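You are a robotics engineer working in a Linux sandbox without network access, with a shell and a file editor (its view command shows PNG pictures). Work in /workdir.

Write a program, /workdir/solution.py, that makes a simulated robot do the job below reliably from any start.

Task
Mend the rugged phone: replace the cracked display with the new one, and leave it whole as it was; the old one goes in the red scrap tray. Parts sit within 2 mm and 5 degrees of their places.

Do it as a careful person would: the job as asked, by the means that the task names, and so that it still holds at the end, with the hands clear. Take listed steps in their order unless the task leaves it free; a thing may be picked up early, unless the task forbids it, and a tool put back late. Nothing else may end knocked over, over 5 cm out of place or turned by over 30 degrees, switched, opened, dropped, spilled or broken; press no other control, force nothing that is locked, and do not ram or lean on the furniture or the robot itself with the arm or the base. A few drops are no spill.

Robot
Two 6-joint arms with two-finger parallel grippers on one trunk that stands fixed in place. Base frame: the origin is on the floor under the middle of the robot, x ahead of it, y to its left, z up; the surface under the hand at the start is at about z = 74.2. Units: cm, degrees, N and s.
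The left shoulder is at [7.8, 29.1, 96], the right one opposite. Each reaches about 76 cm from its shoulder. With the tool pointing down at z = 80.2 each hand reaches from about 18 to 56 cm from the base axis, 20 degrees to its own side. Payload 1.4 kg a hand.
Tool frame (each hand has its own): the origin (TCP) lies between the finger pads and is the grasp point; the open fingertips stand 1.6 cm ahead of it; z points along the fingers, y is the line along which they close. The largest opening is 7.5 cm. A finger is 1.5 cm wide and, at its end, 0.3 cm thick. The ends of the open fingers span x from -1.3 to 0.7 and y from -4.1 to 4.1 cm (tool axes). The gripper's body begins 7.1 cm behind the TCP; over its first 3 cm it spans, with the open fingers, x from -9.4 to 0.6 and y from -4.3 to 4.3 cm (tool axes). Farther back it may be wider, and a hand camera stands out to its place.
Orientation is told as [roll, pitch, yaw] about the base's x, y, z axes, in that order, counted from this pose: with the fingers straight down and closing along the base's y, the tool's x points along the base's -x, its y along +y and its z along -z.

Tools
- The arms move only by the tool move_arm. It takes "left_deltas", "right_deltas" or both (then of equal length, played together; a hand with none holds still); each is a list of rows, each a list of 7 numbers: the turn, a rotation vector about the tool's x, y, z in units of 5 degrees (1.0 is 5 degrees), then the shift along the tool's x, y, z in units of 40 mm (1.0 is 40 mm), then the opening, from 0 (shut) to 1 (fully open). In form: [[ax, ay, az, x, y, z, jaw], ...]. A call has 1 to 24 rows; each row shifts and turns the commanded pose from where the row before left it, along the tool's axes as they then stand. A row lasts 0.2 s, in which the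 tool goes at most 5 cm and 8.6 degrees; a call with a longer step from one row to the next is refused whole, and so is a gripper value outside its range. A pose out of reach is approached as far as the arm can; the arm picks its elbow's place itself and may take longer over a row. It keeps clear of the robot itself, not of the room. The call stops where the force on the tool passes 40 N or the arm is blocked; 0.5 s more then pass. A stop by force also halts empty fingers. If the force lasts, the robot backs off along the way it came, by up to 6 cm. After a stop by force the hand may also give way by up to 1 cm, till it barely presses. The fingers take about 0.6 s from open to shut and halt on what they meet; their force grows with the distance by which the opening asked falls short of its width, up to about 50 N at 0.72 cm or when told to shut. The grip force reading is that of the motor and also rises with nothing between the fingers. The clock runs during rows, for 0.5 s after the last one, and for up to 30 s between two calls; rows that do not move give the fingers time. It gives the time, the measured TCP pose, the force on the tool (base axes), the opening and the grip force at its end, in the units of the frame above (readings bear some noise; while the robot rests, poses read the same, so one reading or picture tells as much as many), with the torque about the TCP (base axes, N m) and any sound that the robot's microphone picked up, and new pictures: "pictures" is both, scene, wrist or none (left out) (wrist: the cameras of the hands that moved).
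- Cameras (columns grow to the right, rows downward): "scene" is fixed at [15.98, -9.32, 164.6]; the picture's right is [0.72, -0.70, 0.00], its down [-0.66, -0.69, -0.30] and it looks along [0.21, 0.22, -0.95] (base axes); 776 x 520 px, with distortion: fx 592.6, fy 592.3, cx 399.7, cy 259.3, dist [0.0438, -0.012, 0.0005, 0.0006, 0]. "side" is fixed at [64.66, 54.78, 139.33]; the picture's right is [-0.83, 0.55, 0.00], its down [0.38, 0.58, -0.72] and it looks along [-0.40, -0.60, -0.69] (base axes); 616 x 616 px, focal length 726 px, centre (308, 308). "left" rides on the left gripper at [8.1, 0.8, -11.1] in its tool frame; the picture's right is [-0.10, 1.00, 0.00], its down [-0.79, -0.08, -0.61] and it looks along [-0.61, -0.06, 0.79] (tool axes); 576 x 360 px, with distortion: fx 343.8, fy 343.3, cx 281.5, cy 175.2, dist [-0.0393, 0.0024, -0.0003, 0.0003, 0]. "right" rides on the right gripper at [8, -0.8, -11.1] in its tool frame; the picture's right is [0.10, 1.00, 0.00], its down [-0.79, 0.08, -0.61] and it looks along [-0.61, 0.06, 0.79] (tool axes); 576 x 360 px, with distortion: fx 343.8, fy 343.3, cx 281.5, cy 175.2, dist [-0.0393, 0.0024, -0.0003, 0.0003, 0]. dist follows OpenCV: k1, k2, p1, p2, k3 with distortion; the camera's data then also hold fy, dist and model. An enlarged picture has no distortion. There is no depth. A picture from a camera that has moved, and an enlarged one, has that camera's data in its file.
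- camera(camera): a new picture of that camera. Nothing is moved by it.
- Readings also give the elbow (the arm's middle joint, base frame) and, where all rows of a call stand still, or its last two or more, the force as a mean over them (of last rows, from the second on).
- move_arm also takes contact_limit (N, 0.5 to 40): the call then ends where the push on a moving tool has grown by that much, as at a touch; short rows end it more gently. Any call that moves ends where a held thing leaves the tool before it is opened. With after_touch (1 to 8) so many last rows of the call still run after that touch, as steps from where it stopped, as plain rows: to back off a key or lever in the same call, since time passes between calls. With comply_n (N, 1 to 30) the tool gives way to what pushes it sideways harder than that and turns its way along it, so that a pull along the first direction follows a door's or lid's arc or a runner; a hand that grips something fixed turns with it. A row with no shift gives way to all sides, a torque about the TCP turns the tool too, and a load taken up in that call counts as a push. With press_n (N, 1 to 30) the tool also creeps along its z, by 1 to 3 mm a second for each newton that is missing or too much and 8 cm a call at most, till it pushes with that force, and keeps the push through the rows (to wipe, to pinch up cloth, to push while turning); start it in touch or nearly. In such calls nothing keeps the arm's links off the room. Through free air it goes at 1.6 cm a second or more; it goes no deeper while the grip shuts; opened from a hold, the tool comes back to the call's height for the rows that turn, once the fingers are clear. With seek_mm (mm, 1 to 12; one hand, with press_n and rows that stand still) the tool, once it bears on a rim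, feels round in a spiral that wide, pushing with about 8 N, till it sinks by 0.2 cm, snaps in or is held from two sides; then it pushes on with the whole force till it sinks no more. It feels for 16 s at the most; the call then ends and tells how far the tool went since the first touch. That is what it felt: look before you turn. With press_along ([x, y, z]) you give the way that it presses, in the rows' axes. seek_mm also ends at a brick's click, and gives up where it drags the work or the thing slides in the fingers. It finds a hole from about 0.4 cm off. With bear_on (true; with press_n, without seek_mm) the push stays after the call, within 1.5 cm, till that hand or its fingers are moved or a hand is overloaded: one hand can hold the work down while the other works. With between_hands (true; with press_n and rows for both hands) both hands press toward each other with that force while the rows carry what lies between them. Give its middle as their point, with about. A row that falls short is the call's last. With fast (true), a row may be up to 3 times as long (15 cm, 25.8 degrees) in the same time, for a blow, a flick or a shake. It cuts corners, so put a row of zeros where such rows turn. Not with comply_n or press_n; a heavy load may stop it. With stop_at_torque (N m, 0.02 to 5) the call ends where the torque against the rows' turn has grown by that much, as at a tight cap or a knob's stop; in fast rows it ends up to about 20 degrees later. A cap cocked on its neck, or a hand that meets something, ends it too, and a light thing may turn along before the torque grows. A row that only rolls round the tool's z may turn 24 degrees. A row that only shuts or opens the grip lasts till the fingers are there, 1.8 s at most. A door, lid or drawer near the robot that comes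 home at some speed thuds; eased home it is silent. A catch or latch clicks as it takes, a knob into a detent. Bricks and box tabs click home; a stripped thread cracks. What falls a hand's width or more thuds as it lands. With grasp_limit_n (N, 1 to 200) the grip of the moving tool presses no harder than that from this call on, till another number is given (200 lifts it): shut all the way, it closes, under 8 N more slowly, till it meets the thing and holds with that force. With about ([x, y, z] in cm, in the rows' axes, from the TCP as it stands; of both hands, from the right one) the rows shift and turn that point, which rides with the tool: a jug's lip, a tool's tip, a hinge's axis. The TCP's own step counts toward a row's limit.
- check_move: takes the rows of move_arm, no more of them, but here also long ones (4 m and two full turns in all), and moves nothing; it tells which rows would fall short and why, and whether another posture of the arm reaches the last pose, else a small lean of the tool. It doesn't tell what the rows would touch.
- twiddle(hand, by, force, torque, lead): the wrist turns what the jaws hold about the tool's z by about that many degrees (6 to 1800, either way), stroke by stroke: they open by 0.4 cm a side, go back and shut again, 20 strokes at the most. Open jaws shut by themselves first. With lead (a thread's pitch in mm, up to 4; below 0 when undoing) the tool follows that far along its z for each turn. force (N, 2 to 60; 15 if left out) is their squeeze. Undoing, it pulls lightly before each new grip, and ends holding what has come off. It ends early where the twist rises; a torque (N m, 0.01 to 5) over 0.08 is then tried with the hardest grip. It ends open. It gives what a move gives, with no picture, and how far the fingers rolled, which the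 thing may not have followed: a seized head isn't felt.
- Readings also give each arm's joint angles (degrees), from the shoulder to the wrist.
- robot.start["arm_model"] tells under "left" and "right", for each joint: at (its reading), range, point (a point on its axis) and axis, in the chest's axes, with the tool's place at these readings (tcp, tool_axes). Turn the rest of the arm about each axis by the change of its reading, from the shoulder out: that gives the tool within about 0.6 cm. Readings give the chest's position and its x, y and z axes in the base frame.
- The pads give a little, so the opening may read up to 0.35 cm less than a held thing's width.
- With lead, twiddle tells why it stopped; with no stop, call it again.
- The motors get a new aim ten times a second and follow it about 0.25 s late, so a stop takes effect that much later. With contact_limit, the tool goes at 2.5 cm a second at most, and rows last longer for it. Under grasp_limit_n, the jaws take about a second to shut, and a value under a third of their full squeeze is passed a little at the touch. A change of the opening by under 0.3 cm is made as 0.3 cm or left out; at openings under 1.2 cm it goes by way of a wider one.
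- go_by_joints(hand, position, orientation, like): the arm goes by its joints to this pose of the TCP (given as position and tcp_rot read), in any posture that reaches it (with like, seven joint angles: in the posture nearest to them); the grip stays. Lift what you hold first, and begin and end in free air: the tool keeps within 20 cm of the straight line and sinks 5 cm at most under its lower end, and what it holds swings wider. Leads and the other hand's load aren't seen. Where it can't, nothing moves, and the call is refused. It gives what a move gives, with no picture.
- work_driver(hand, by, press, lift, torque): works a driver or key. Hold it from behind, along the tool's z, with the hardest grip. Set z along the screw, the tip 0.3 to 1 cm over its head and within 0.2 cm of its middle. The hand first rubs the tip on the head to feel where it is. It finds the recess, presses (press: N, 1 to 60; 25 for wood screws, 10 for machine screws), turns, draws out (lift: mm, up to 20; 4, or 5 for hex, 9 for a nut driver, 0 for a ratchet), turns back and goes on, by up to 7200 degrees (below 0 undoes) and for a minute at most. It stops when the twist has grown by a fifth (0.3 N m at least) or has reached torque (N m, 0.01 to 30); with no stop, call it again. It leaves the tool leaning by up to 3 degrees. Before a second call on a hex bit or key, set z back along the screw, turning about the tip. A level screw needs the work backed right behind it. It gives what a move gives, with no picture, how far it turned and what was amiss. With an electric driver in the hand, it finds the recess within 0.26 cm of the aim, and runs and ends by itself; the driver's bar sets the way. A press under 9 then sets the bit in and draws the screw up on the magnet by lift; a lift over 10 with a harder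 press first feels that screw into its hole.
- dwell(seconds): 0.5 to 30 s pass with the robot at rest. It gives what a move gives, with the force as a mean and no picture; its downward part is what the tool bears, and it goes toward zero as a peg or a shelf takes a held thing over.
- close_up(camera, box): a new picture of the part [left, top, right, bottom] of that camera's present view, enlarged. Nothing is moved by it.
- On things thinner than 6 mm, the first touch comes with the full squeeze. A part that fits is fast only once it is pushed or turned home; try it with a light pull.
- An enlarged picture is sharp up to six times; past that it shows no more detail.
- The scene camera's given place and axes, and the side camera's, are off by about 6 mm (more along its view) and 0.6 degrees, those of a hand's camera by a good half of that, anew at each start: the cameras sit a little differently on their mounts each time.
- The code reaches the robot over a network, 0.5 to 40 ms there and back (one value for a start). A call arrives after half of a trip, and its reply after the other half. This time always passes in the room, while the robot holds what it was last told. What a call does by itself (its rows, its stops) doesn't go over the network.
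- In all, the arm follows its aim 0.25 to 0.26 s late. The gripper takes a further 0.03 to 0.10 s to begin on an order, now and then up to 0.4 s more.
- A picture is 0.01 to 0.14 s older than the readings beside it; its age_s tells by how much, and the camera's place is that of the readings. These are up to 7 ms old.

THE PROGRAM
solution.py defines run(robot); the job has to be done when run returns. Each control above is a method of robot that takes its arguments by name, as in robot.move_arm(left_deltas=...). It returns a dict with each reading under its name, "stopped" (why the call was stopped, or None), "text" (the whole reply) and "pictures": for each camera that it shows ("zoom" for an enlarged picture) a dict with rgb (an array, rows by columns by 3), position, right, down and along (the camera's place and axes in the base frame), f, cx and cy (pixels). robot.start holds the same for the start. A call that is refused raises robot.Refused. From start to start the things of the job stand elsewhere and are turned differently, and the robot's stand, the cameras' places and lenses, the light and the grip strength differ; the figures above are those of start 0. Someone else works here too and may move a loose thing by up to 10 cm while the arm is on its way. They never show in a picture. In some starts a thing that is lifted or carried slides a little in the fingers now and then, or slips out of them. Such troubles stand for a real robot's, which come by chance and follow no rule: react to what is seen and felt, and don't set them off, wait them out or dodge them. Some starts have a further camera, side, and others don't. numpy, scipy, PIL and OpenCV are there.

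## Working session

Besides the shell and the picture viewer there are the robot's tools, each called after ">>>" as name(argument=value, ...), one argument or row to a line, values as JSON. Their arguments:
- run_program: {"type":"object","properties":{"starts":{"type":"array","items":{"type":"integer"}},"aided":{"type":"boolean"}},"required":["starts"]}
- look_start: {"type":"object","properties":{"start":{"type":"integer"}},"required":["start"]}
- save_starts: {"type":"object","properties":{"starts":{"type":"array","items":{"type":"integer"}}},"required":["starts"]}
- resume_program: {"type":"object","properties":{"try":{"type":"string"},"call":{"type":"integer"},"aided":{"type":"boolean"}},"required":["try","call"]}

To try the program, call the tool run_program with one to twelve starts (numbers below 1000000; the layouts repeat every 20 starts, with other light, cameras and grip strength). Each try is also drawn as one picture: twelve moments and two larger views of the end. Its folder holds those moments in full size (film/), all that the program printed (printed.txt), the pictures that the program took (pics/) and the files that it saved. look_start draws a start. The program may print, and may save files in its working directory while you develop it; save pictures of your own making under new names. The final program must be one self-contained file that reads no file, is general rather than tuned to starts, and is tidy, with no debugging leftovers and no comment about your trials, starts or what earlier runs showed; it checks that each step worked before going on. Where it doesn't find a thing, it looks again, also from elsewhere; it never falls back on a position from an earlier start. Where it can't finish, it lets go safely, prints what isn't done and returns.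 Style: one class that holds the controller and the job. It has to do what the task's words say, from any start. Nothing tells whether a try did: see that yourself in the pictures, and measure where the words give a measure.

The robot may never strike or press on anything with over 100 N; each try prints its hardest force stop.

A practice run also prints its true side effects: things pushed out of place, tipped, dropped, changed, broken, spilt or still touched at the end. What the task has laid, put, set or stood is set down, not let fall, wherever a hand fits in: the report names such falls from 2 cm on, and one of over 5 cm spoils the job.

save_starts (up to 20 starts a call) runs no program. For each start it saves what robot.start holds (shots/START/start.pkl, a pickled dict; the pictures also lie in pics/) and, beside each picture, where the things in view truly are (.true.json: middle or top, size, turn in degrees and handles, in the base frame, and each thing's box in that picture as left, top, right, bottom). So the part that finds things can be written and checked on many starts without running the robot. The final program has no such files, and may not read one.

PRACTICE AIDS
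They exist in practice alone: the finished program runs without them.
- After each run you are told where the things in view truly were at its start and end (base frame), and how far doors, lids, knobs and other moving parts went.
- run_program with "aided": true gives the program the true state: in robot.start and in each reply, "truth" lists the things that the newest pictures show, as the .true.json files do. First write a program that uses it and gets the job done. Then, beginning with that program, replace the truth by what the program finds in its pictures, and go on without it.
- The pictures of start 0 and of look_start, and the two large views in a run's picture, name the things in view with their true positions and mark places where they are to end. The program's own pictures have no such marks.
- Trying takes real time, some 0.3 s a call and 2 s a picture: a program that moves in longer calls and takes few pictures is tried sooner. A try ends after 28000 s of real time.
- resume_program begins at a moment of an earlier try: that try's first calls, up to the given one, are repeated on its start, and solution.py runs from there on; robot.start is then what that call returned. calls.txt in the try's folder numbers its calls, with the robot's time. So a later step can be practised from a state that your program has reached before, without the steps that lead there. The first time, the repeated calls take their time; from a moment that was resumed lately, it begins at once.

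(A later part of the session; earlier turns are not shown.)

>>> run_program(
  starts=[134,135,136,137,138,139,140,141,142,143,144,145],
  aided=true,
)

```text
start 134: the program ran to its end; ended at 845 s after 800 calls; force stops 0; side effects: none; picture: runs/068_start134/film.png
truly, at the start (base frame, cm): rugged phone body middle [43.0, 9.5, 76.3], turned -90.0 degrees; new display middle [45.7, 27.4, 75.5], turned -77.0 degrees; phone bezel middle [43.0, 9.5, 77.0], turned -90.0 degrees; orange bumper middle [49.6, 9.5, 77.1], turned -90.0 degrees; grey bumper middle [36.4, 9.5, 77.1], turned -90.0 degrees; cracked display middle [43.0, 9.5, 76.8], turned -90.0 degrees; scrap top [43.0, -13.0, 74.6], turned -90.0 degrees; screen rest middle [45.7, 27.4, 74.7], turned -80.0 degrees; red scrap tray middle [43.0, -13.0, 75.4], turned -90.0 degrees; purple cloth middle [41.8, -38.2, 75.5], its own corners [[45.0, -31.5, 74.2], [38.7, -36.9, 74.1], [36.2, -48.6, 74.1], [52.6, -37.1, 74.1]], 25% lying open
truly, at the end (base frame, cm): rugged phone body middle [43.0, 9.5, 76.3], turned -90.0 degrees; new display middle [43.0, 9.5, 76.8], turned -90.0 degrees; display bracket middle [49.0, 9.5, 76.9], turned -90.0 degrees; display bracket middle [37.0, 9.4, 76.9], turned -89.0 degrees; phone bezel middle [43.0, 9.5, 77.0], turned -89.0 degrees; orange bumper middle [49.7, 9.5, 77.3], turned -90.0 degrees; grey bumper middle [36.4, 9.5, 77.1], turned -89.0 degrees; cracked display middle [43.1, -13.1, 74.8], turned -90.0 degrees; scrap top [43.0, -13.0, 74.6], turned -90.0 degrees; purple cloth middle [41.8, -38.2, 75.5], its own corners [[45.0, -31.5, 74.2], [38.7, -36.9, 74.1], [36.2, -48.6, 74.1], [52.6, -37.1, 74.1]], 25% lying open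; screen rest middle [45.7, 27.4, 74.7], turned -80.0 degrees; red scrap tray middle [43.0, -13.0, 75.4], turned -90.0 degrees
0 ok ; 6 ok ; 10 right ok ; 16 left ok ; 23 ok ; 31 grey bumper ok ; 83 orange bumper ok ; Trouble: stopped in row 7 (left hand): the held thing left the tool; the commanded pose is now the measured one.
Trouble: the fingers did not get hold of the bezel.
139 bezel ok 2; 375 near bracket ok ; 403 far bracket ok ; 433 cracked display ok ; 472 new display ok ; 543 far bracket ok ; 618 near bracket ok ; 658 bezel ok ; 710 orange bumper ok ; 754 grey bumper ok ; 795 ok ; The phone is mended.
calls 800 t 845.4

start 135: the program ran to its end; ended at 740 s after 627 calls; force stops 0; side effects: none; picture: runs/068_start135/film.png
truly, at the start (base frame, cm): rugged phone body middle [38.0, 4.5, 76.3], turned -90.0 degrees; new display middle [38.8, 16.9, 75.5], turned -63.0 degrees; phone bezel middle [38.0, 4.5, 77.0], turned -90.0 degrees; orange bumper middle [44.6, 4.5, 77.1], turned -90.0 degrees; grey bumper middle [31.4, 4.5, 77.1], turned -90.0 degrees; cracked display middle [38.0, 4.5, 76.8], turned -90.0 degrees; scrap top [38.0, -18.0, 74.6], turned -90.0 degrees; screen rest middle [38.8, 16.9, 74.7], turned -66.0 degrees; red scrap tray middle [38.0, -18.0, 75.4], turned -90.0 degrees; leaflet middle [69.7, 0.6, 87.5], turned -88.0 degrees; purple cloth middle [36.8, -43.2, 75.5], its own corners [[40.0, -36.5, 74.2], [33.7, -41.9, 74.1], [31.2, -53.6, 74.1], [47.6, -42.1, 74.1]], 25% lying open
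truly, at the end (base frame, cm): rugged phone body middle [38.0, 4.5, 76.3], turned -90.0 degrees; new display middle [38.0, 4.5, 76.8], turned -90.0 degrees; display bracket middle [32.0, 4.5, 76.9], turned -91.0 degrees; phone bezel middle [38.0, 4.5, 77.0], turned -90.0 degrees; orange bumper middle [44.7, 4.5, 77.1], turned -90.0 degrees; grey bumper middle [31.4, 4.5, 77.1], turned -90.0 degrees; cracked display middle [38.0, -19.1, 74.8], turned -90.0 degrees; scrap top [38.0, -18.4, 74.6], turned -90.0 degrees; purple cloth middle [36.8, -43.2, 75.5], its own corners [[40.0, -36.5, 74.2], [33.7, -41.9, 74.1], [31.2, -53.6, 74.1], [47.6, -42.1, 74.1]], 25% lying open; red scrap tray middle [38.0, -18.4, 75.4], turned -90.0 degrees; screen rest middle [38.9, 16.7, 74.7], turned -65.0 degrees
0 ok ; 6 ok ; 10 right ok ; 16 left ok ; 23 ok ; 36 grey bumper ok ; 87 orange bumper ok ; 140 bezel ok ; 204 near bracket ok ; 229 far bracket ok ; Trouble: stopped in row 5 (right hand): the held thing left the tool; the commanded pose is now the measured one.
Trouble: the fingers did not get hold of the cracked display.
255 cracked display ok 2; Trouble: stopped in row 4 (left hand): the held thing left the tool; the commanded pose is now the measured one.
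316 new display ok 1; 410 far bracket ok ; 464 near bracket ok ; 499 bezel ok ; 544 orange bumper ok ; 583 grey bumper ok ; 622 ok ; The phone is mended.
calls 627 t 740.3

start 136: the program ran to its end; ended at 653 s after 557 calls; force stops 0; side effects: none; picture: runs/068_start136/film.png
truly, at the start (base frame, cm): rugged phone body middle [38.0, 9.5, 76.3], turned -90.0 degrees; new display middle [38.7, 29.2, 75.5], turned -49.0 degrees; phone bezel middle [38.0, 9.5, 77.0], turned -90.0 degrees; orange bumper middle [44.6, 9.5, 77.1], turned -90.0 degrees; grey bumper middle [31.4, 9.5, 77.1], turned -90.0 degrees; cracked display middle [38.0, 9.5, 76.8], turned -90.0 degrees; scrap top [38.0, -13.0, 74.6], turned -90.0 degrees; red scrap tray middle [38.0, -13.0, 75.4], turned -90.0 degrees; screen rest middle [38.7, 29.2, 74.7], turned -52.0 degrees; purple cloth middle [36.8, -38.2, 75.5], its own corners [[40.0, -31.5, 74.2], [33.7, -36.9, 74.1], [31.2, -48.6, 74.1], [47.6, -37.1, 74.1]], 25% lying open; leaflet middle [63.3, -1.5, 87.5], turned -99.0 degrees
truly, at the end (base frame, cm): rugged phone body middle [38.0, 9.5, 76.3], turned -90.0 degrees; new display middle [38.0, 9.5, 76.8], turned -90.0 degrees; display bracket middle [43.9, 9.5, 76.9], turned -90.0 degrees; phone bezel middle [38.0, 9.5, 77.0], turned -90.0 degrees; orange bumper middle [44.6, 9.5, 77.1], turned -89.0 degrees; grey bumper middle [31.3, 9.5, 77.1], turned -90.0 degrees; cracked display middle [37.9, -13.2, 74.8], turned -90.0 degrees; scrap top [38.0, -13.0, 74.6], turned -90.0 degrees; purple cloth middle [36.8, -38.2, 75.5], its own corners [[40.0, -31.5, 74.2], [33.7, -36.9, 74.1], [31.2, -48.6, 74.1], [47.6, -37.1, 74.1]], 25% lying open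; screen rest middle [38.7, 29.2, 74.7], turned -52.0 degrees; red scrap tray middle [38.0, -13.0, 75.4], turned -90.0 degrees
0 ok ; 6 ok ; 10 right ok ; 16 left ok ; 25 ok ; 37 grey bumper ok ; 91 orange bumper ok ; 145 bezel ok ; 203 near bracket ok ; 232 far bracket ok ; 259 cracked display ok ; 298 new display ok ; 345 far bracket ok ; 384 near bracket ok ; 426 bezel ok ; 474 orange bumper ok ; 512 grey bumper ok ; 552 ok ; The phone is mended.
calls 557 t 653.3

start 137: the program ran to its end; ended at 671 s after 601 calls; force stops 0; side effects: none; picture: runs/068_start137/film.png
truly, at the start (base frame, cm): rugged phone body middle [43.0, 9.5, 76.3], turned -90.0 degrees; new display middle [44.5, 28.4, 75.5], turned -79.0 degrees; phone bezel middle [43.0, 9.5, 77.0], turned -90.0 degrees; orange bumper middle [49.6, 9.5, 77.1], turned -90.0 degrees; grey bumper middle [36.3, 9.5, 77.1], turned -90.0 degrees; cracked display middle [43.0, 9.5, 76.8], turned -90.0 degrees; scrap top [43.0, -13.0, 74.6], turned -90.0 degrees; screen rest middle [44.5, 28.4, 74.7], turned -82.0 degrees; red scrap tray middle [43.0, -13.0, 75.4], turned -90.0 degrees; leaflet middle [69.3, 16.1, 87.5], turned -90.0 degrees; purple cloth middle [41.8, -38.2, 75.5], its own corners [[45.0, -31.5, 74.2], [38.8, -36.9, 74.1], [36.2, -48.6, 74.1], [52.6, -37.1, 74.1]], 25% lying open
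truly, at the end (base frame, cm): rugged phone body middle [43.0, 9.5, 76.3], turned -90.0 degrees; new display middle [42.9, 9.5, 76.8], turned -90.0 degrees; display bracket middle [49.0, 9.5, 76.9], turned -89.0 degrees; phone bezel middle [43.0, 9.5, 77.0], turned -90.0 degrees; orange bumper middle [49.6, 9.5, 77.1], turned -89.0 degrees; grey bumper middle [36.3, 9.5, 77.1], turned -90.0 degrees; cracked display middle [42.3, -13.2, 74.8], turned -90.0 degrees; scrap top [43.0, -13.0, 74.6], turned -90.0 degrees; purple cloth middle [41.8, -38.2, 75.5], its own corners [[45.0, -31.5, 74.2], [38.8, -36.9, 74.1], [36.2, -48.6, 74.1], [52.6, -37.1, 74.1]], 25% lying open; screen rest middle [44.5, 28.4, 74.7], turned -82.0 degrees; red scrap tray middle [43.0, -13.0, 75.4], turned -90.0 degrees
0 ok ; 6 ok ; 10 right ok ; 16 left ok ; 23 ok ; 31 grey bumper ok ; 87 orange bumper ok ; 140 bezel ok ; 195 near bracket ok ; 220 far bracket ok ; 244 cracked display ok ; 279 new display ok ; 351 far bracket ok ; 390 near bracket ok ; 429 bezel ok ; 495 orange bumper ok ; 552 grey bumper ok ; 596 ok ; The phone is mended.
calls 601 t 670.6

start 138: the program ran to its end; ended at 196 s after 103 calls; force stops 0; side effects: none; picture: runs/068_start138/film.png
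truly, at the start (base frame, cm): rugged phone body middle [38.0, 4.5, 76.3], turned -90.0 degrees; new display middle [27.8, 15.9, 75.5], turned -53.0 degrees; phone bezel middle [38.0, 4.5, 77.0], turned -90.0 degrees; orange bumper middle [44.6, 4.5, 77.1], turned -90.0 degrees; grey bumper middle [31.4, 4.5, 77.1], turned -90.0 degrees; cracked display middle [38.0, 4.5, 76.8], turned -90.0 degrees; scrap top [38.0, -18.0, 74.6], turned -90.0 degrees; red scrap tray middle [38.0, -18.0, 75.4], turned -90.0 degrees; screen rest middle [27.8, 15.9, 74.7], turned -56.0 degrees; purple cloth middle [36.8, -43.2, 75.5], its own corners [[40.0, -36.5, 74.2], [33.7, -41.9, 74.1], [31.2, -53.6, 74.1], [47.6, -42.1, 74.1]], 25% lying open; leaflet middle [59.9, 3.2, 87.5], turned -88.0 degrees
truly, at the end (base frame, cm): rugged phone body middle [38.0, 4.5, 76.3], turned -90.0 degrees; new display middle [27.8, 15.9, 75.5], turned -53.0 degrees; phone bezel middle [38.0, 4.5, 77.0], turned -90.0 degrees; orange bumper middle [44.6, 4.5, 77.1], turned -90.0 degrees; grey bumper middle [31.4, 4.5, 77.1], turned -90.0 degrees; cracked display middle [38.0, 4.5, 76.8], turned -90.0 degrees; scrap top [38.0, -18.0, 74.6], turned -90.0 degrees; purple cloth middle [36.8, -43.2, 75.5], its own corners [[40.0, -36.5, 74.2], [33.7, -41.9, 74.1], [31.2, -53.6, 74.1], [47.6, -42.1, 74.1]], 25% lying open; red scrap tray middle [38.0, -18.0, 75.4], turned -90.0 degrees; screen rest middle [27.8, 15.9, 74.7], turned -56.0 degrees
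0 ok ; 6 ok ; 10 right ok ; 16 left ok ; 23 ok ; Trouble: there is no way to hold the phone down beside the grey bumper.
Trouble: there is no way to hold the phone down beside the grey bumper.
Trouble: there is no way to hold the phone down beside the grey bumper.
Trouble: there is no way to hold the phone down beside the grey bumper.
Trouble: there is no way to hold the phone down beside the grey bumper.
Trouble: there is no way to hold the phone down beside the grey bumper.
Trouble: there is no way to hold the phone down beside the grey bumper.
Trouble: there is no way to hold the phone down beside the grey bumper.
Trouble: there is no way to hold the phone down beside the grey bumper.
29 grey bumper FAILED 8; 101 ok ; Not done: take off the grey bumper, take off the orange bumper, take off the bezel, take off the near bracket, take off the far bracket, lay the cracked display in the tray, fit the new display, fit the far bracket, fit the near bracket, fit the bezel, fit the orange bumper, fit the grey bumper.
calls 103 t 195.8

start 139: the program ran to its end; ended at 689 s after 603 calls; force stops 0; side effects: none; picture: runs/068_start139/film.png
truly, at the start (base frame, cm): rugged phone body middle [43.0, -0.5, 76.3], turned -90.0 degrees; new display middle [44.5, 12.2, 75.5], turned -101.0 degrees; phone bezel middle [43.0, -0.5, 77.0], turned -90.0 degrees; orange bumper middle [49.6, -0.5, 77.1], turned -90.0 degrees; grey bumper middle [36.4, -0.5, 77.1], turned -90.0 degrees; cracked display middle [43.0, -0.5, 76.8], turned -90.0 degrees; scrap top [43.0, -23.0, 74.6], turned -90.0 degrees; screen rest middle [44.5, 12.2, 74.7], turned -104.0 degrees; red scrap tray middle [43.0, -23.0, 75.4], turned -90.0 degrees; leaflet middle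 [64.8, -8.1, 87.5], turned -94.0 degrees; purple cloth middle [41.8, -48.2, 75.5], its own corners [[45.0, -41.5, 74.2], [38.7, -46.9, 74.1], [36.2, -58.6, 74.1], [52.6, -47.1, 74.1]], 25% lying open
truly, at the end (base frame, cm): rugged phone body middle [43.0, -0.5, 76.3], turned -90.0 degrees; new display middle [43.0, -0.5, 76.8], turned -90.0 degrees; phone bezel middle [43.0, -0.5, 77.0], turned -90.0 degrees; orange bumper middle [49.7, -0.5, 77.1], turned -90.0 degrees; grey bumper middle [36.4, -0.5, 77.1], turned -90.0 degrees; cracked display middle [43.4, -23.1, 74.8], turned -90.0 degrees; scrap top [43.0, -23.0, 74.6], turned -90.0 degrees; purple cloth middle [41.8, -48.2, 75.5], its own corners [[45.0, -41.5, 74.2], [38.7, -46.9, 74.1], [36.2, -58.6, 74.1], [52.6, -47.1, 74.1]], 25% lying open; red scrap tray middle [43.0, -23.0, 75.4], turned -90.0 degrees; screen rest middle [44.5, 12.2, 74.7], turned -104.0 degrees
0 ok ; 6 ok ; 10 right ok ; 16 left ok ; 23 ok ; 31 grey bumper ok ; 93 orange bumper ok ; Trouble: a pose was out of reach of the right arm.
144 bezel ok 1; 204 near bracket ok ; 229 far bracket ok ; 252 cracked display ok ; 285 new display ok ; 323 far bracket ok ; 393 near bracket ok ; 425 bezel ok ; 470 orange bumper ok ; Trouble: the grey bumper does not show clearly in the hand.
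528 grey bumper ok 1; 598 ok ; The phone is mended.
calls 603 t 688.7

start 140: the program ran to its end; ended at 938 s after 760 calls; force stops 0; side effects: none; picture: runs/068_start140/film.png
truly, at the start (base frame, cm): rugged phone body middle [38.0, 9.5, 76.3], turned -90.0 degrees; new display middle [38.9, 24.8, 75.5], turned -80.0 degrees; phone bezel middle [38.0, 9.5, 77.0], turned -90.0 degrees; orange bumper middle [44.6, 9.5, 77.1], turned -90.0 degrees; grey bumper middle [31.4, 9.5, 77.1], turned -90.0 degrees; cracked display middle [38.0, 9.5, 76.8], turned -90.0 degrees; scrap top [38.0, -13.0, 74.6], turned -90.0 degrees; red scrap tray middle [38.0, -13.0, 75.4], turned -90.0 degrees; screen rest middle [38.9, 24.8, 74.7], turned -83.0 degrees; leaflet middle [64.9, 5.1, 87.5], turned -99.0 degrees; purple cloth middle [36.8, -38.2, 75.5], its own corners [[40.0, -31.5, 74.2], [33.7, -36.9, 74.1], [31.2, -48.6, 74.1], [47.6, -37.1, 74.1]], 25% lying open
truly, at the end (base frame, cm): rugged phone body middle [38.0, 9.5, 76.3], turned -90.0 degrees; new display middle [38.0, 9.5, 76.8], turned -90.0 degrees; display bracket middle [43.9, 9.6, 76.9], turned -90.0 degrees; display bracket middle [31.9, 9.5, 76.9], turned -90.0 degrees; phone bezel middle [43.5, 44.1, 74.3], turned -92.0 degrees; orange bumper middle [29.8, -1.1, 74.9], turned -90.0 degrees; grey bumper middle [45.2, -1.2, 74.9], turned -90.0 degrees; cracked display middle [38.7, -13.1, 74.8], turned -90.0 degrees; scrap top [38.0, -13.0, 74.6], turned -90.0 degrees; purple cloth middle [36.8, -38.2, 75.5], its own corners [[40.0, -31.5, 74.2], [33.7, -36.9, 74.1], [31.2, -48.6, 74.1], [47.6, -37.1, 74.1]], 25% lying open; screen rest middle [38.9, 24.8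, 74.7], turned -83.0 degrees; red scrap tray middle [38.0, -13.0, 75.4], turned -90.0 degrees
0 ok ; 6 ok ; 10 right ok ; 18 left ok ; 25 ok ; 41 grey bumper ok ; 94 orange bumper ok ; 144 bezel ok ; 207 near bracket ok ; 238 far bracket ok ; 262 cracked display ok ; Trouble: stopped in row 4 (left hand): the held thing left the tool; the commanded pose is now the measured one.
295 new display ok 1; 394 far bracket ok ; 430 near bracket ok ; Trouble: the bezel was not where it had been.
Trouble: the bezel is nowhere to be seen.
Trouble: the bezel is nowhere to be seen.
Trouble: the bezel is nowhere to be seen.
Trouble: the bezel is nowhere to be seen.
Trouble: the bezel is nowhere to be seen.
Trouble: the bezel is nowhere to be seen.
Trouble: the bezel is nowhere to be seen.
Trouble: the bezel is nowhere to be seen.
469 bezel FAILED 8; 756 ok ; Not done: fit the bezel, fit the orange bumper, fit the grey bumper.
calls 760 t 937.8

start 141: the program ran to its end; ended at 660 s after 577 calls; force stops 0; side effects: none; picture: runs/068_start141/film.png
truly, at the start (base frame, cm): rugged phone body middle [43.0, -0.5, 76.3], turned -90.0 degrees; new display middle [34.1, 13.3, 75.5], turned -62.0 degrees; phone bezel middle [43.0, -0.5, 77.0], turned -90.0 degrees; orange bumper middle [49.6, -0.5, 77.1], turned -90.0 degrees; grey bumper middle [36.4, -0.5, 77.1], turned -90.0 degrees; cracked display middle [43.0, -0.5, 76.8], turned -90.0 degrees; scrap top [43.0, -23.0, 74.6], turned -90.0 degrees; screen rest middle [34.1, 13.3, 74.7], turned -65.0 degrees; red scrap tray middle [43.0, -23.0, 75.4], turned -90.0 degrees; purple cloth middle [41.8, -48.2, 75.5], its own corners [[45.0, -41.5, 74.2], [38.7, -46.9, 74.1], [36.2, -58.6, 74.1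], [52.6, -47.1, 74.1]], 25% lying open; leaflet middle [71.5, 6.6, 87.5], turned -84.0 degrees
truly, at the end (base frame, cm): rugged phone body middle [43.0, -0.5, 76.3], turned -90.0 degrees; new display middle [43.0, -0.5, 76.8], turned -90.0 degrees; display bracket middle [49.0, -0.4, 76.9], turned -91.0 degrees; phone bezel middle [43.0, -0.5, 77.0], turned -90.0 degrees; orange bumper middle [49.7, -0.5, 77.1], turned -90.0 degrees; grey bumper middle [36.4, -0.5, 77.1], turned -90.0 degrees; cracked display middle [43.4, -23.0, 74.8], turned -90.0 degrees; scrap top [43.0, -23.0, 74.6], turned -90.0 degrees; purple cloth middle [41.8, -48.2, 75.5], its own corners [[45.0, -41.5, 74.2], [38.7, -46.9, 74.1], [36.2, -58.6, 74.1], [52.6, -47.1, 74.1]], 25% lying open; red scrap tray middle [43.0, -23.0, 75.4], turned -90.0 degrees; screen rest middle [34.1, 13.3, 74.7], turned -65.0 degrees
0 ok ; 6 ok ; 10 right ok ; 16 left ok ; 23 ok ; 31 grey bumper ok ; 86 orange bumper ok ; 140 bezel ok ; 195 near bracket ok ; 225 far bracket ok ; 253 cracked display ok ; 287 new display ok ; 328 far bracket ok ; 367 near bracket ok ; 411 bezel ok ; 464 orange bumper ok ; 521 grey bumper ok ; 572 ok ; The phone is mended.
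calls 577 t 659.8

start 142: the program ran to its end; ended at 686 s after 627 calls; force stops 0; side effects: none; picture: runs/068_start142/film.png
truly, at the start (base frame, cm): rugged phone body middle [43.0, -0.5, 76.3], turned -90.0 degrees; new display middle [41.8, 19.1, 75.5], turned -70.0 degrees; phone bezel middle [43.0, -0.5, 77.0], turned -90.0 degrees; orange bumper middle [49.6, -0.5, 77.1], turned -90.0 degrees; grey bumper middle [36.4, -0.5, 77.1], turned -90.0 degrees; cracked display middle [43.0, -0.5, 76.8], turned -90.0 degrees; scrap top [43.0, -23.0, 74.6], turned -90.0 degrees; red scrap tray middle [43.0, -23.0, 75.4], turned -90.0 degrees; purple cloth middle [41.8, -48.2, 75.5], its own corners [[45.0, -41.5, 74.2], [38.7, -46.9, 74.1], [36.2, -58.6, 74.1], [52.6, -47.1, 74.1]], 25% lying open
truly, at the end (base frame, cm): rugged phone body middle [43.0, -0.5, 76.3], turned -90.0 degrees; new display middle [43.0, -0.5, 76.8], turned -90.0 degrees; display bracket middle [49.0, -0.5, 76.9], turned -90.0 degrees; display bracket middle [37.0, -0.6, 76.9], turned -90.0 degrees; phone bezel middle [43.0, -0.5, 77.0], turned -90.0 degrees; orange bumper middle [49.7, -0.5, 77.1], turned -90.0 degrees; grey bumper middle [36.4, -0.5, 77.1], turned -90.0 degrees; cracked display middle [43.4, -23.1, 74.8], turned -90.0 degrees; scrap top [43.0, -23.0, 74.6], turned -90.0 degrees; purple cloth middle [41.8, -48.2, 75.5], its own corners [[45.0, -41.5, 74.2], [38.7, -46.9, 74.1], [36.2, -58.6, 74.1], [52.6, -47.1, 74.1]], 25% lying open; red scrap tray middle [43.0, -23.0, 75.4], turned -90.0 degrees; screen rest middle [41.8, 19.1, 74.7], turned -73.0 degrees
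0 ok ; 6 ok ; 10 right ok ; 16 left ok ; 23 ok ; 31 grey bumper ok ; 85 orange bumper ok ; 145 bezel ok ; 201 near bracket ok ; 230 far bracket ok ; 260 cracked display ok ; 300 new display ok ; 370 far bracket ok ; 410 near bracket ok ; 443 bezel ok ; 496 orange bumper ok ; 550 grey bumper ok ; 622 ok ; The phone is mended.
calls 627 t 685.8

start 143: the program ran to its end; ended at 730 s after 631 calls; force stops 0; side effects: none; picture: runs/068_start143/film.png
truly, at the start (base frame, cm): rugged phone body middle [38.0, 9.5, 76.3], turned -90.0 degrees; new display middle [29.5, 27.3, 75.5], turned -50.0 degrees; phone bezel middle [38.0, 9.5, 77.0], turned -90.0 degrees; orange bumper middle [44.6, 9.5, 77.1], turned -90.0 degrees; grey bumper middle [31.3, 9.5, 77.1], turned -90.0 degrees; cracked display middle [38.0, 9.5, 76.8], turned -90.0 degrees; scrap top [38.0, -13.0, 74.6], turned -90.0 degrees; red scrap tray middle [38.0, -13.0, 75.4], turned -90.0 degrees; leaflet middle [60.0, 18.1, 87.5], turned -88.0 degrees; purple cloth middle [36.8, -38.2, 75.5], its own corners [[40.0, -31.5, 74.2], [33.8, -36.9, 74.1], [31.2, -48.6, 74.1], [47.6, -37.1, 74.1]], 25% lying open
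truly, at the end (base frame, cm): rugged phone body middle [38.0, 9.5, 76.3], turned -90.0 degrees; new display middle [38.1, 9.5, 76.8], turned -90.0 degrees; display bracket middle [44.0, 9.6, 76.9], turned -90.0 degrees; display bracket middle [32.0, 9.5, 76.9], turned -90.0 degrees; phone bezel middle [38.0, 9.5, 77.0], turned -90.0 degrees; orange bumper middle [44.7, 9.5, 77.1], turned -89.0 degrees; grey bumper middle [31.4, 9.5, 77.1], turned -90.0 degrees; cracked display middle [37.9, -13.2, 74.8], turned -90.0 degrees; scrap top [38.0, -13.0, 74.6], turned -90.0 degrees; purple cloth middle [36.8, -38.2, 75.5], its own corners [[40.0, -31.5, 74.2], [33.8, -36.9, 74.1], [31.2, -48.6, 74.1], [47.6, -37.1, 74.1]], 25% lying open; screen rest middle [29.6, 27.2, 74.7], turned -54.0 degrees; red scrap tray middle [38.0, -13.0, 75.4], turned -90.0 degrees; leaflet middle [60.0, 18.1, 87.5], turned -88.0 degrees
0 ok ; 6 ok ; 10 right ok ; 16 left ok ; 24 ok ; 36 grey bumper ok ; 86 orange bumper ok ; 140 bezel ok ; 200 near bracket ok ; Trouble: stopped in row 4 (left hand): the held thing left the tool; the commanded pose is now the measured one.
226 far bracket ok 1; 291 cracked display ok ; Trouble: stopped in row 3 (left hand): the held thing left the tool; the commanded pose is now the measured one.
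326 new display ok 1; 426 far bracket ok ; 462 near bracket ok ; 498 bezel ok ; 546 orange bumper ok ; 592 grey bumper ok ; 626 ok ; The phone is mended.
calls 631 t 730.0

start 144: the program ran to its end; ended at 639 s after 534 calls; force stops 0; side effects: none; picture: runs/068_start144/film.png
truly, at the start (base frame, cm): rugged phone body middle [38.0, 9.5, 76.3], turned -90.0 degrees; new display middle [48.0, 22.3, 75.5], turned -112.0 degrees; phone bezel middle [38.0, 9.5, 77.0], turned -90.0 degrees; orange bumper middle [44.6, 9.5, 77.1], turned -90.0 degrees; grey bumper middle [31.3, 9.5, 77.1], turned -90.0 degrees; cracked display middle [38.0, 9.5, 76.8], turned -90.0 degrees; scrap top [38.0, -13.0, 74.6], turned -90.0 degrees; screen rest middle [48.0, 22.3, 74.7], turned -115.0 degrees; red scrap tray middle [38.0, -13.0, 75.4], turned -90.0 degrees; leaflet middle [67.4, 7.6, 87.5], turned -87.0 degrees; purple cloth middle [36.8, -38.2, 75.5], its own corners [[40.0, -31.5, 74.2], [33.8, -36.9, 74.1], [31.2, -48.6, 74.1], [47.6, -37.1, 74.1]], 25% lying open
truly, at the end (base frame, cm): rugged phone body middle [38.0, 9.5, 76.3], turned -90.0 degrees; new display middle [37.9, 9.6, 76.8], turned -90.0 degrees; display bracket middle [43.9, 9.5, 76.9], turned -90.0 degrees; phone bezel middle [38.0, 9.5, 77.0], turned -90.0 degrees; orange bumper middle [44.6, 9.5, 77.1], turned -90.0 degrees; grey bumper middle [31.3, 9.5, 77.1], turned -90.0 degrees; cracked display middle [37.7, -13.1, 74.8], turned -90.0 degrees; scrap top [38.0, -13.0, 74.6], turned -90.0 degrees; purple cloth middle [36.8, -38.2, 75.5], its own corners [[40.0, -31.5, 74.2], [33.8, -36.9, 74.1], [31.2, -48.6, 74.1], [47.6, -37.1, 74.1]], 25% lying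 open; red scrap tray middle [38.0, -13.0, 75.4], turned -90.0 degrees; screen rest middle [48.0, 22.3, 74.7], turned -115.0 degrees
0 ok ; 6 ok ; 10 right ok ; 16 left ok ; 23 ok ; 36 grey bumper ok ; 86 orange bumper ok ; 139 bezel ok ; 199 near bracket ok ; 223 far bracket ok ; 252 cracked display ok ; 290 new display ok ; 330 far bracket ok ; 376 near bracket ok ; 410 bezel ok ; 454 orange bumper ok ; 490 grey bumper ok ; 529 ok ; The phone is mended.
calls 534 t 639.2

start 145: the program ran to its end; ended at 663 s after 561 calls; force stops 0; side effects: none; picture: runs/068_start145/film.png
truly, at the start (base frame, cm): rugged phone body middle [38.0, 9.5, 76.3], turned -90.0 degrees; new display middle [41.6, 26.4, 75.5], turned -97.0 degrees; phone bezel middle [38.0, 9.5, 77.0], turned -90.0 degrees; orange bumper middle [44.6, 9.5, 77.1], turned -90.0 degrees; grey bumper middle [31.4, 9.5, 77.1], turned -90.0 degrees; cracked display middle [38.0, 9.5, 76.8], turned -90.0 degrees; scrap top [38.0, -13.0, 74.6], turned -90.0 degrees; red scrap tray middle [38.0, -13.0, 75.4], turned -90.0 degrees; screen rest middle [41.6, 26.4, 74.7], turned -100.0 degrees; leaflet middle [61.2, 7.4, 87.5], turned -85.0 degrees; purple cloth middle [36.8, -38.2, 75.5], its own corners [[40.0, -31.5, 74.2], [33.7, -36.9, 74.1], [31.2, -48.6, 74.1], [47.6, -37.1, 74.1]], 25% lying open
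truly, at the end (base frame, cm): rugged phone body middle [38.0, 9.5, 76.3], turned -90.0 degrees; new display middle [38.0, 9.5, 76.8], turned -90.0 degrees; display bracket middle [44.0, 9.5, 76.9], turned -90.0 degrees; phone bezel middle [38.0, 9.5, 77.0], turned -90.0 degrees; orange bumper middle [44.7, 9.5, 77.1], turned -90.0 degrees; grey bumper middle [31.4, 9.5, 77.1], turned -90.0 degrees; cracked display middle [38.0, -13.1, 74.8], turned -90.0 degrees; scrap top [38.0, -13.0, 74.6], turned -90.0 degrees; purple cloth middle [36.8, -38.2, 75.5], its own corners [[40.0, -31.5, 74.2], [33.7, -36.9, 74.1], [31.2, -48.6, 74.1], [47.6, -37.1, 74.1]], 25% lying open; screen rest middle [41.6, 26.4, 74.7], turned -100.0 degrees; red scrap tray middle [38.0, -13.0, 75.4], turned -90.0 degrees
0 ok ; 6 ok ; 10 right ok ; 16 left ok ; 23 ok ; 39 grey bumper ok ; 93 orange bumper ok ; 145 bezel ok ; 212 near bracket ok ; 239 far bracket ok ; 266 cracked display ok ; 301 new display ok ; 351 far bracket ok ; 391 near bracket ok ; 428 bezel ok ; 479 orange bumper ok ; 515 grey bumper ok ; 556 ok ; The phone is mended.
calls 561 t 662.9
```

```bash
cd /workdir; grep -v " see " runs/068_start138/dev.txt | cut -c1-250 | head -40; echo; grep -v " see " runs/068_start134/dev.txt | awk -F'[][]' '$2>=139 && $2<=380 || $2>=655' | cut -c1-200 | grep -v TRUTH
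```

```text
[0] ===== find_phone t=0
[6]   seek fixture [38.68  5.06 74.2  -0.01] tilt [0. 0.]
[6] ===== find_others t=6
[8]   seek tray [ 38.7  -17.57  74.2   -0.22] tilt [0. 0.]
[10]   seek new display [28.45 16.49 75.3  36.88] tilt [0. 0.]
[10] ===== get_ready right t=6
[14]   calibrate right [-0.11 -0.33 14.4 ]
[16] ===== get_ready left t=21
[20]   calibrate left [-0.15 -0.38 14.36]
[23] ===== keep_room t=31
[28] CHECK left hand would fall short: row 2 (row 2: the arm would meet the robot's body; short by 4.1 cm and 0.0 degrees; no clear posture reaches the last pose from here; it does with the tool turned by [-9.0,
[29] CHECK left hand would fall short: row 2 (row 2: the arm would meet the robot's body; short by 4.1 cm and 0.0 degrees; no clear posture reaches the last pose from here; it does with the tool turned by [-9.0,
[29]   plan_pull bezel at 6.0 lean 0 hold 0.9 strength 10.5 q [ 41.  39. 130. -41.  88.  76.] apart 1.4
[29] =====  grey bumper t=31
[32] CHECK left hand would fall short: row 2 (row 2: the arm would meet the robot's body; short by 0.4 cm and 0.0 degrees; no clear posture reaches the last pose from here; it does with the tool turned by [-14.0
[33] CHECK left hand would fall short: row 2 (row 2: the arm would meet the robot's body; short by 4.2 cm and 0.0 degrees; no clear posture reaches the last pose from here; it does with the tool turned by [0.0, 
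[34] CHECK left hand would fall short: row 2 (row 2: the arm would meet the robot's body; short by 0.6 cm and 0.0 degrees; no clear posture reaches the last pose from here; it does with the tool turned by [-14.0
[35] CHECK left hand would fall short: row 2 (row 2: the arm would meet the robot's body; short by 4.2 cm and 0.0 degrees; no clear posture reaches the last pose from here; it does with the tool turned by [0.0, 
[36] CHECK left hand would fall short: row 2 (row 2: the arm would meet the robot's body; short by 0.4 cm and 0.0 degrees; no clear posture reaches the last pose from here; it does with the tool turned by [-14.0
[37] CHECK left hand would fall short: row 2 (row 2: the arm would meet the robot's body; short by 4.2 cm and 0.0 degrees; no clear posture reaches the last pose from here; it does with the tool turned by [0.0, 
[37] TROUBLE in plan_pull there is no way to hold the phone down beside the grey bumper
[40] CHECK left hand would fall short: row 2 (row 2: the arm would meet the robot's body; short by 0.7 cm and 0.0 degrees; no clear posture reaches the last pose from here; it does with the tool turned by [-10.0
[41] CHECK left hand would fall short: row 2 (row 2: the arm would meet the robot's body; short by 4.3 cm and 0.0 degrees; no clear posture reaches the last pose from here; it does with the tool turned by [0.0, 
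[42] CHECK left hand would fall short: row 2 (row 2: the arm would meet the robot's body; short by 0.3 cm and 0.0 degrees; no clear posture reaches the last pose from here; it does with the tool turned by [-10.0
[43] CHECK left hand would fall short: row 2 (row 2: the arm would meet the robot's body; short by 4.2 cm and 0.0 degrees; no clear posture reaches the last pose from here; it does with the tool turned by [0.0, 
[44] CHECK left hand would fall short: row 2 (row 2: the arm would meet the robot's body; short by 0.7 cm and 0.0 degrees; no clear posture reaches the last pose from here; it does with the tool turned by [-10.0
[45] CHECK left hand would fall short: row 2 (row 2: the arm would meet the robot's body; short by 4.2 cm and 0.0 degrees; no clear posture reaches the last pose from here; it does with the tool turned by [0.0, 
[45] TROUBLE in plan_pull there is no way to hold the phone down beside the grey bumper
[48] CHECK left hand would fall short: row 2 (row 2: the arm would meet the robot's body; short by 1.0 cm and 0.0 degrees; no clear posture reaches the last pose from here; it does with the tool turned by [-10.0
[49] CHECK left hand would fall short: row 2 (row 2: the arm would meet the robot's body; short by 4.2 cm and 0.0 degrees; no clear posture reaches the last pose from here; it does with the tool turned by [0.0, 
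[50] CHECK left hand would fall short: row 2 (row 2: the arm would meet the robot's body; short by 0.9 cm and 0.0 degrees; no clear posture reaches the last pose from here; it does with the tool turned by [-10.0
[51] CHECK left hand would fall short: row 2 (row 2: the arm would meet the robot's body; short by 4.3 cm and 0.0 degrees; no clear posture reaches the last pose from here; it does with the tool turned by [-17.0
[52] CHECK left hand would fall short: row 2 (row 2: the arm would meet the robot's body; short by 1.0 cm and 0.0 degrees; no clear posture reaches the last pose from here; it does with the tool turned by [-10.0
[53] CHECK left hand would fall short: row 2 (row 2: the arm would meet the robot's body; short by 4.3 cm and 0.0 degrees; no clear posture reaches the last pose from here; it does with the tool turned by [0.0, 
[53] TROUBLE in plan_pull there is no way to hold the phone down beside the grey bumper
[56] CHECK left hand would fall short: row 2 (row 2: the arm would meet the robot's body; short by 1.2 cm and 0.0 degrees; no clear posture reaches the last pose from here; it does with the tool turned by [-10.0
[57] CHECK left hand would fall short: row 2 (row 2: the arm would meet the robot's body; short by 4.5 cm and 0.0 degrees; no clear posture reaches the last pose from here; it does with the tool turned by [-17.0
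[58] CHECK left hand would fall short: row 2 (row 2: the arm would meet the robot's body; short by 1.0 cm and 0.0 degrees; no clear posture reaches the last pose from here; it does with the tool turned by [-10.0
[59] CHECK left hand would fall short: row 2 (row 2: the arm would meet the robot's body; short by 4.5 cm and 0.0 degrees; no clear posture reaches the last pose from here; it does with the tool turned by [-17.0
[60] CHECK left hand would fall short: row 2 (row 2: the arm would meet the robot's body; short by 0.7 cm and 0.0 degrees; no clear posture reaches the last pose from here; it does with the tool turned by [-10.0

[139]   lay orange bumper [45.6  37.   74.2  -0.03] -> [45.68 37.15 74.04 -1.11]
[139] =====  bezel t=207
[149] CHECK right hand would fall short: row 4 (row 4: the arm would meet the other arm; short by 2.4 cm and 0.0 degrees; another posture of the arm reaches the last pose)
[149]   plan_pull bezel at -6.5 lean 31 hold 0.4 strength 13.0 q [33. 68. 56. 39. 53. 40.] apart 1.4
[171]   grasp bezel w=5.94 lean 31 held [ 0.01  0.   -0.02 -0.29 -0.01 -0.  ]
[178]   hold_down tip [0.01 0.27 2.7 ] want [0.39 0.3  2.95] F [3.7, -1.4, 12.1]
[179] HEARD pop
[188] STOPPED stopped in row 7 (left hand): the held thing left the tool; the commanded pose is now the measured one
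[190] TROUBLE in command stopped in row 7 (left hand): the held thing left the tool; the commanded pose is now the measured one
[190]   lose bezel [41.11  1.3  74.2  -0.4 ]
[203]   inspect bezel 0.99 [41.46  3.31 74.7  -0.82]
[203]   seek bezel [41.46  3.31 74.7  -0.82] tilt [9.01 0.06]
[246]   grip w=5.06
[264]   grip w=4.91
[282]   grip w=5.04
[300]   grip w=5.04
[309]   drag bezel
[309] TROUBLE in grasp the fingers did not get hold of the bezel
[322]   inspect bezel 0.99 [41.72  2.61 74.5   2.23]
[322]   seek bezel [41.72  2.61 74.5   2.23] tilt [7.75 0.05]
[362]   grasp bezel w=5.94 lean 0 held [ 0.13  0.    0.03 -0.74 -0.3   0.  ]
[375]   lay bezel [33.6  -0.8  74.2  -0.03] -> [33.12 -0.29 74.42 -0.48]
[375] =====  near bracket t=453
[657]   sits near bracket True [-0.13 -0.    0.09 -0.    0.01 -0.02] [] TRUE [36.9, 9.5, 76.9] [76.7, 77.1] t0
[658] =====  bezel t=711
[674]   grasp bezel w=5.94 lean 0 held [-0.08  0.    0.08  0.64 -0.48  0.  ]
[676]   measure_hold bezel [-3.96 -0.    1.69]
[685]   align bezel [0. 0.] -> [-0.03  0.01]
[686]   lower bezel [-0.1   0.05 -0.16 -0.35 -0.02  0.07]
[687]   sits bezel True [ 0.02 -0.02  0.11 -0.53 -0.5   0.16] [0] TRUE [43.0, 9.5, 77.2] [76.6, 77.7] t2
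[691]   sits bezel True [-0.   -0.02  0.1  -0.12  0.22  0.12] [] TRUE [43.0, 9.5, 77.1] [76.7, 77.4] t0
[692]   grip w=5.04
[708] HEARD snap
[708]   press bezel True [-0.   -0.02  0.1  -0.12  0.22  0.12]
[710]   sits bezel True [ 0. -0.  0. -0. -0.  0.] [] TRUE [43.0, 9.5, 77.0] [76.6, 77.3] t0
[710] =====  orange bumper t=757
[724]   grasp orange bumper w=6.34 lean 5 held [ 0.07 -0.    0.07  0.31 -0.4   0.  ]
[726]   measure_hold orange bumper [0.08 0.   2.05]
[746]   align orange bumper [0.35 0.  ] -> [ 0.35 -0.05]
[747]   lower orange bumper [-0.    0.11  0.21 -0.29  0.99  0.28]
[748] HEARD pop
[749] HEARD snap
[750]   press orange bumper True [-0.12 -0.1   0.07 -0.57 -0.19 -0.05]
[754]   sits orange bumper True [ 0. -0.  0. -0.  0.  0.] [] TRUE [49.6, 9.6, 77.3] [76.5, 78.0] t0
[754] =====  grey bumper t=798
[773]   grasp grey bumper w=6.34 lean -0 held [ 0.02 -0.   -0.02  0.24  0.21  0.  ]
[775]   measure_hold grey bumper [-0.03 -0.    2.05]
[782]   align grey bumper [-0.35  0.  ] -> [-0.37 -0.01]
[783]   lower grey bumper [-0.65  0.12  0.36 -0.08  0.44 -0.19]
[790] HEARD snap
[791]   press grey bumper True [ 0.14 -0.07  0.04  0.05  0.12 -0.46]
[795]   sits grey bumper True [ 0.  0.  0. -0.  0.  0.] [] TRUE [36.4, 9.5, 77.1] [76.4, 77.9] t0
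[795] ===== withdraw t=838
```

```bash
cd /workdir; cat runs/068_start140/dev.txt | awk -F'[][]' '$2>=469 && $2<=520' | cut -c1-200 | head -70; grep "lay bezel" runs/068_start140/dev.txt
```

```text
[469] =====  bezel t=579
[474]    see l bezel s2 0.00 bezel[0. 0. 0. 0. 0. 0.]
[474]   lose bezel [38.34 35.18 74.2  -0.23]
[474] TROUBLE in expect the bezel was not where it had been
[481]    TRUTH bezel [43.5, 44.1, 74.3] yaw -92.0 tilt 0
[481]    see s bezel s1.5 0.00 bezel[0. 0. 0. 0. 0. 0.]
[481]    see s bezel s1.5 0.00 bezel[0. 0. 0. 0. 0. 0.]
[481]    see s bezel s1.5 0.00 bezel[0. 0. 0. 0. 0. 0.]
[481]    see s bezel s1.5 0.00 bezel[0. 0. 0. 0. 0. 0.]
[481]    see s bezel s1.5 0.00 bezel[0. 0. 0. 0. 0. 0.]
[485]    see l bezel s1.5 0.00 bezel[0. 0. 0. 0. 0. 0.]
[485]    see l bezel s1.5 0.00 bezel[0. 0. 0. 0. 0. 0.]
[485]    see l bezel s1.5 0.00 bezel[0. 0. 0. 0. 0. 0.]
[485]    see l bezel s1.5 0.00 bezel[0. 0. 0. 0. 0. 0.]
[485]    see l bezel s1.5 0.00 bezel[0. 0. 0. 0. 0. 0.]
[489]    see l bezel s1.5 0.16 bezel[ 1.08 -1.13  0.79  0.49  0.76 12.73]
[489]    see l bezel s1.5 0.16 bezel[ 1.08 -1.13  0.79  0.49  0.76 12.73]
[489]    see l bezel s1.5 0.16 bezel[ 1.08 -1.13  0.79  0.49  0.76 12.73]
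[489]    see l bezel s1.5 0.18 bezel[-0.7  -0.97  0.16 -2.01 -1.01  7.31]
[489]    see l bezel s1.5 0.05 bezel[-1.12 -0.39  0.38  0.46 -1.91  0.8 ]
[490]    see l bezel s1.5 0.00 bezel[0. 0. 0. 0. 0. 0.]
[490]    see l bezel s1.5 0.00 bezel[0. 0. 0. 0. 0. 0.]
[490]    see l bezel s1.5 0.00 bezel[0. 0. 0. 0. 0. 0.]
[490]    see l bezel s1.5 0.00 bezel[0. 0. 0. 0. 0. 0.]
[490]    see l bezel s1.5 0.00 bezel[0. 0. 0. 0. 0. 0.]
[494]    see l bezel s1.5 0.00 bezel[0. 0. 0. 0. 0. 0.]
[494]    see l bezel s1.5 0.00 bezel[0. 0. 0. 0. 0. 0.]
[494]    see l bezel s1.5 0.00 bezel[0. 0. 0. 0. 0. 0.]
[494]    see l bezel s1.5 0.00 bezel[0. 0. 0. 0. 0. 0.]
[494]    see l bezel s1.5 0.20 bezel[-1.2   1.02  2.58  4.77  2.19 -1.81]
[498]    see l bezel s1.5 0.00 bezel[0. 0. 0. 0. 0. 0.]
[498]    see l bezel s1.5 0.00 bezel[0. 0. 0. 0. 0. 0.]
[498]    see l bezel s1.5 0.00 bezel[0. 0. 0. 0. 0. 0.]
[498]    see l bezel s1.5 0.00 bezel[0. 0. 0. 0. 0. 0.]
[498]    see l bezel s1.5 0.23 bezel[ 0.33  1.1   0.63  0.97  1.52 -1.8 ]
[502]    see l bezel s1.5 0.00 bezel[0. 0. 0. 0. 0. 0.]
[502]    see l bezel s1.5 0.00 bezel[0. 0. 0. 0. 0. 0.]
[502]    see l bezel s1.5 0.00 bezel[0. 0. 0. 0. 0. 0.]
[502]    see l bezel s1.5 0.00 bezel[0. 0. 0. 0. 0. 0.]
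[502]    see l bezel s1.5 0.00 bezel[0. 0. 0. 0. 0. 0.]
[506]    see l bezel s1.5 0.00 bezel[0. 0. 0. 0. 0. 0.]
[506]    see l bezel s1.5 0.00 bezel[0. 0. 0. 0. 0. 0.]
[506]    see l bezel s1.5 0.00 bezel[0. 0. 0. 0. 0. 0.]
[506]    see l bezel s1.5 0.00 bezel[0. 0. 0. 0. 0. 0.]
[506]    see l bezel s1.5 0.02 bezel[ 0.16  0.    0.09  0.09  0.42 -0.29]
[510]    see l bezel s1.5 0.00 bezel[0. 0. 0. 0. 0. 0.]
[510]    see l bezel s1.5 0.00 bezel[0. 0. 0. 0. 0. 0.]
[510]    see l bezel s1.5 0.00 bezel[0. 0. 0. 0. 0. 0.]
[510]    see l bezel s1.5 0.00 bezel[0. 0. 0. 0. 0. 0.]
[510]    see l bezel s1.5 0.00 bezel[0. 0. 0. 0. 0. 0.]
[510] TROUBLE in seek the bezel is nowhere to be seen
[516]    see s bezel s1.5 0.00 bezel[0. 0. 0. 0. 0. 0.]
[516]    see s bezel s1.5 0.00 bezel[0. 0. 0. 0. 0. 0.]
[516]    see s bezel s1.5 0.00 bezel[0. 0. 0. 0. 0. 0.]
[516]    see s bezel s1.5 0.00 bezel[0. 0. 0. 0. 0. 0.]
[516]    see s bezel s1.5 0.00 bezel[0. 0. 0. 0. 0. 0.]
[520]    see l bezel s1.5 0.00 bezel[0. 0. 0. 0. 0. 0.]
[520]    see l bezel s1.5 0.00 bezel[0. 0. 0. 0. 0. 0.]
[520]    see l bezel s1.5 0.00 bezel[0. 0. 0. 0. 0. 0.]
[520]    see l bezel s1.5 0.00 bezel[0. 0. 0. 0. 0. 0.]
[520]    see l bezel s1.5 0.00 bezel[0. 0. 0. 0. 0. 0.]
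[207]   lay bezel [38.4  35.2  74.2  -0.43] -> [38.34 35.18 74.19 -0.23]
```

```bash
cd /workdir; ls runs/068_start140/v04[789]* runs/068_start140/v050*; rm -f /tmp/a.png; cat dev/mont.py; python3 - <<'EOF'
import cv2,glob,numpy as np
fs=sorted(glob.glob('runs/068_start140/v04[789]*.png'))[:9]
ims=[]
for f in fs:
    im=cv2.resize(cv2.imread(f),(600,400)); cv2.putText(im,f[-8:-4],(5,20),0,.7,(0,255,255),2); ims.append(im)
while len(ims)%3: ims.append(ims[0]*0)
cv2.imwrite('/tmp/a.png',np.vstack([np.hstack(ims[i:i+3]) for i in range(0,len(ims),3)]))
EOF
```

```text
runs/068_start140/v0474.png
runs/068_start140/v0480.png
runs/068_start140/v0481.png
runs/068_start140/v0484.png
runs/068_start140/v0485.png
runs/068_start140/v0488.png
runs/068_start140/v0489.png
runs/068_start140/v0490.png
runs/068_start140/v0493.png
runs/068_start140/v0494.png
runs/068_start140/v0497.png
runs/068_start140/v0498.png
runs/068_start140/v0501.png
runs/068_start140/v0502.png
runs/068_start140/v0505.png
runs/068_start140/v0506.png
runs/068_start140/v0509.png
import sys, cv2, numpy as np
def mont(files, cols=3, out='/tmp/a.png', W=576, H=360):
    ims=[]
    for f in files:
        im = cv2.imread(f) if isinstance(f,str) else f
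        s=min(W/im.shape[1],H/im.shape[0])
        if abs(s-1)>0.01: im=cv2.resize(im,None,fx=s,fy=s,interpolation=cv2.INTER_AREA if s<1 else cv2.INTER_CUBIC)
        c=np.zeros((H,W,3),np.uint8); im=im[:H,:W]; c[:im.shape[0],:im.shape[1]]=im
        if isinstance(f,str): cv2.putText(c,f.split('/')[-1][:-4],(3,12),0,0.45,(0,255,255),1)
        ims.append(c)
    while len(ims)%cols: ims.append(ims[0]*0)
    cv2.imwrite(out,np.vstack([np.hstack(ims[i:i+cols]) for i in range(0,len(ims),cols)]))
if __name__=='__main__':
    mont(sys.argv[2:],int(sys.argv[1]))
```

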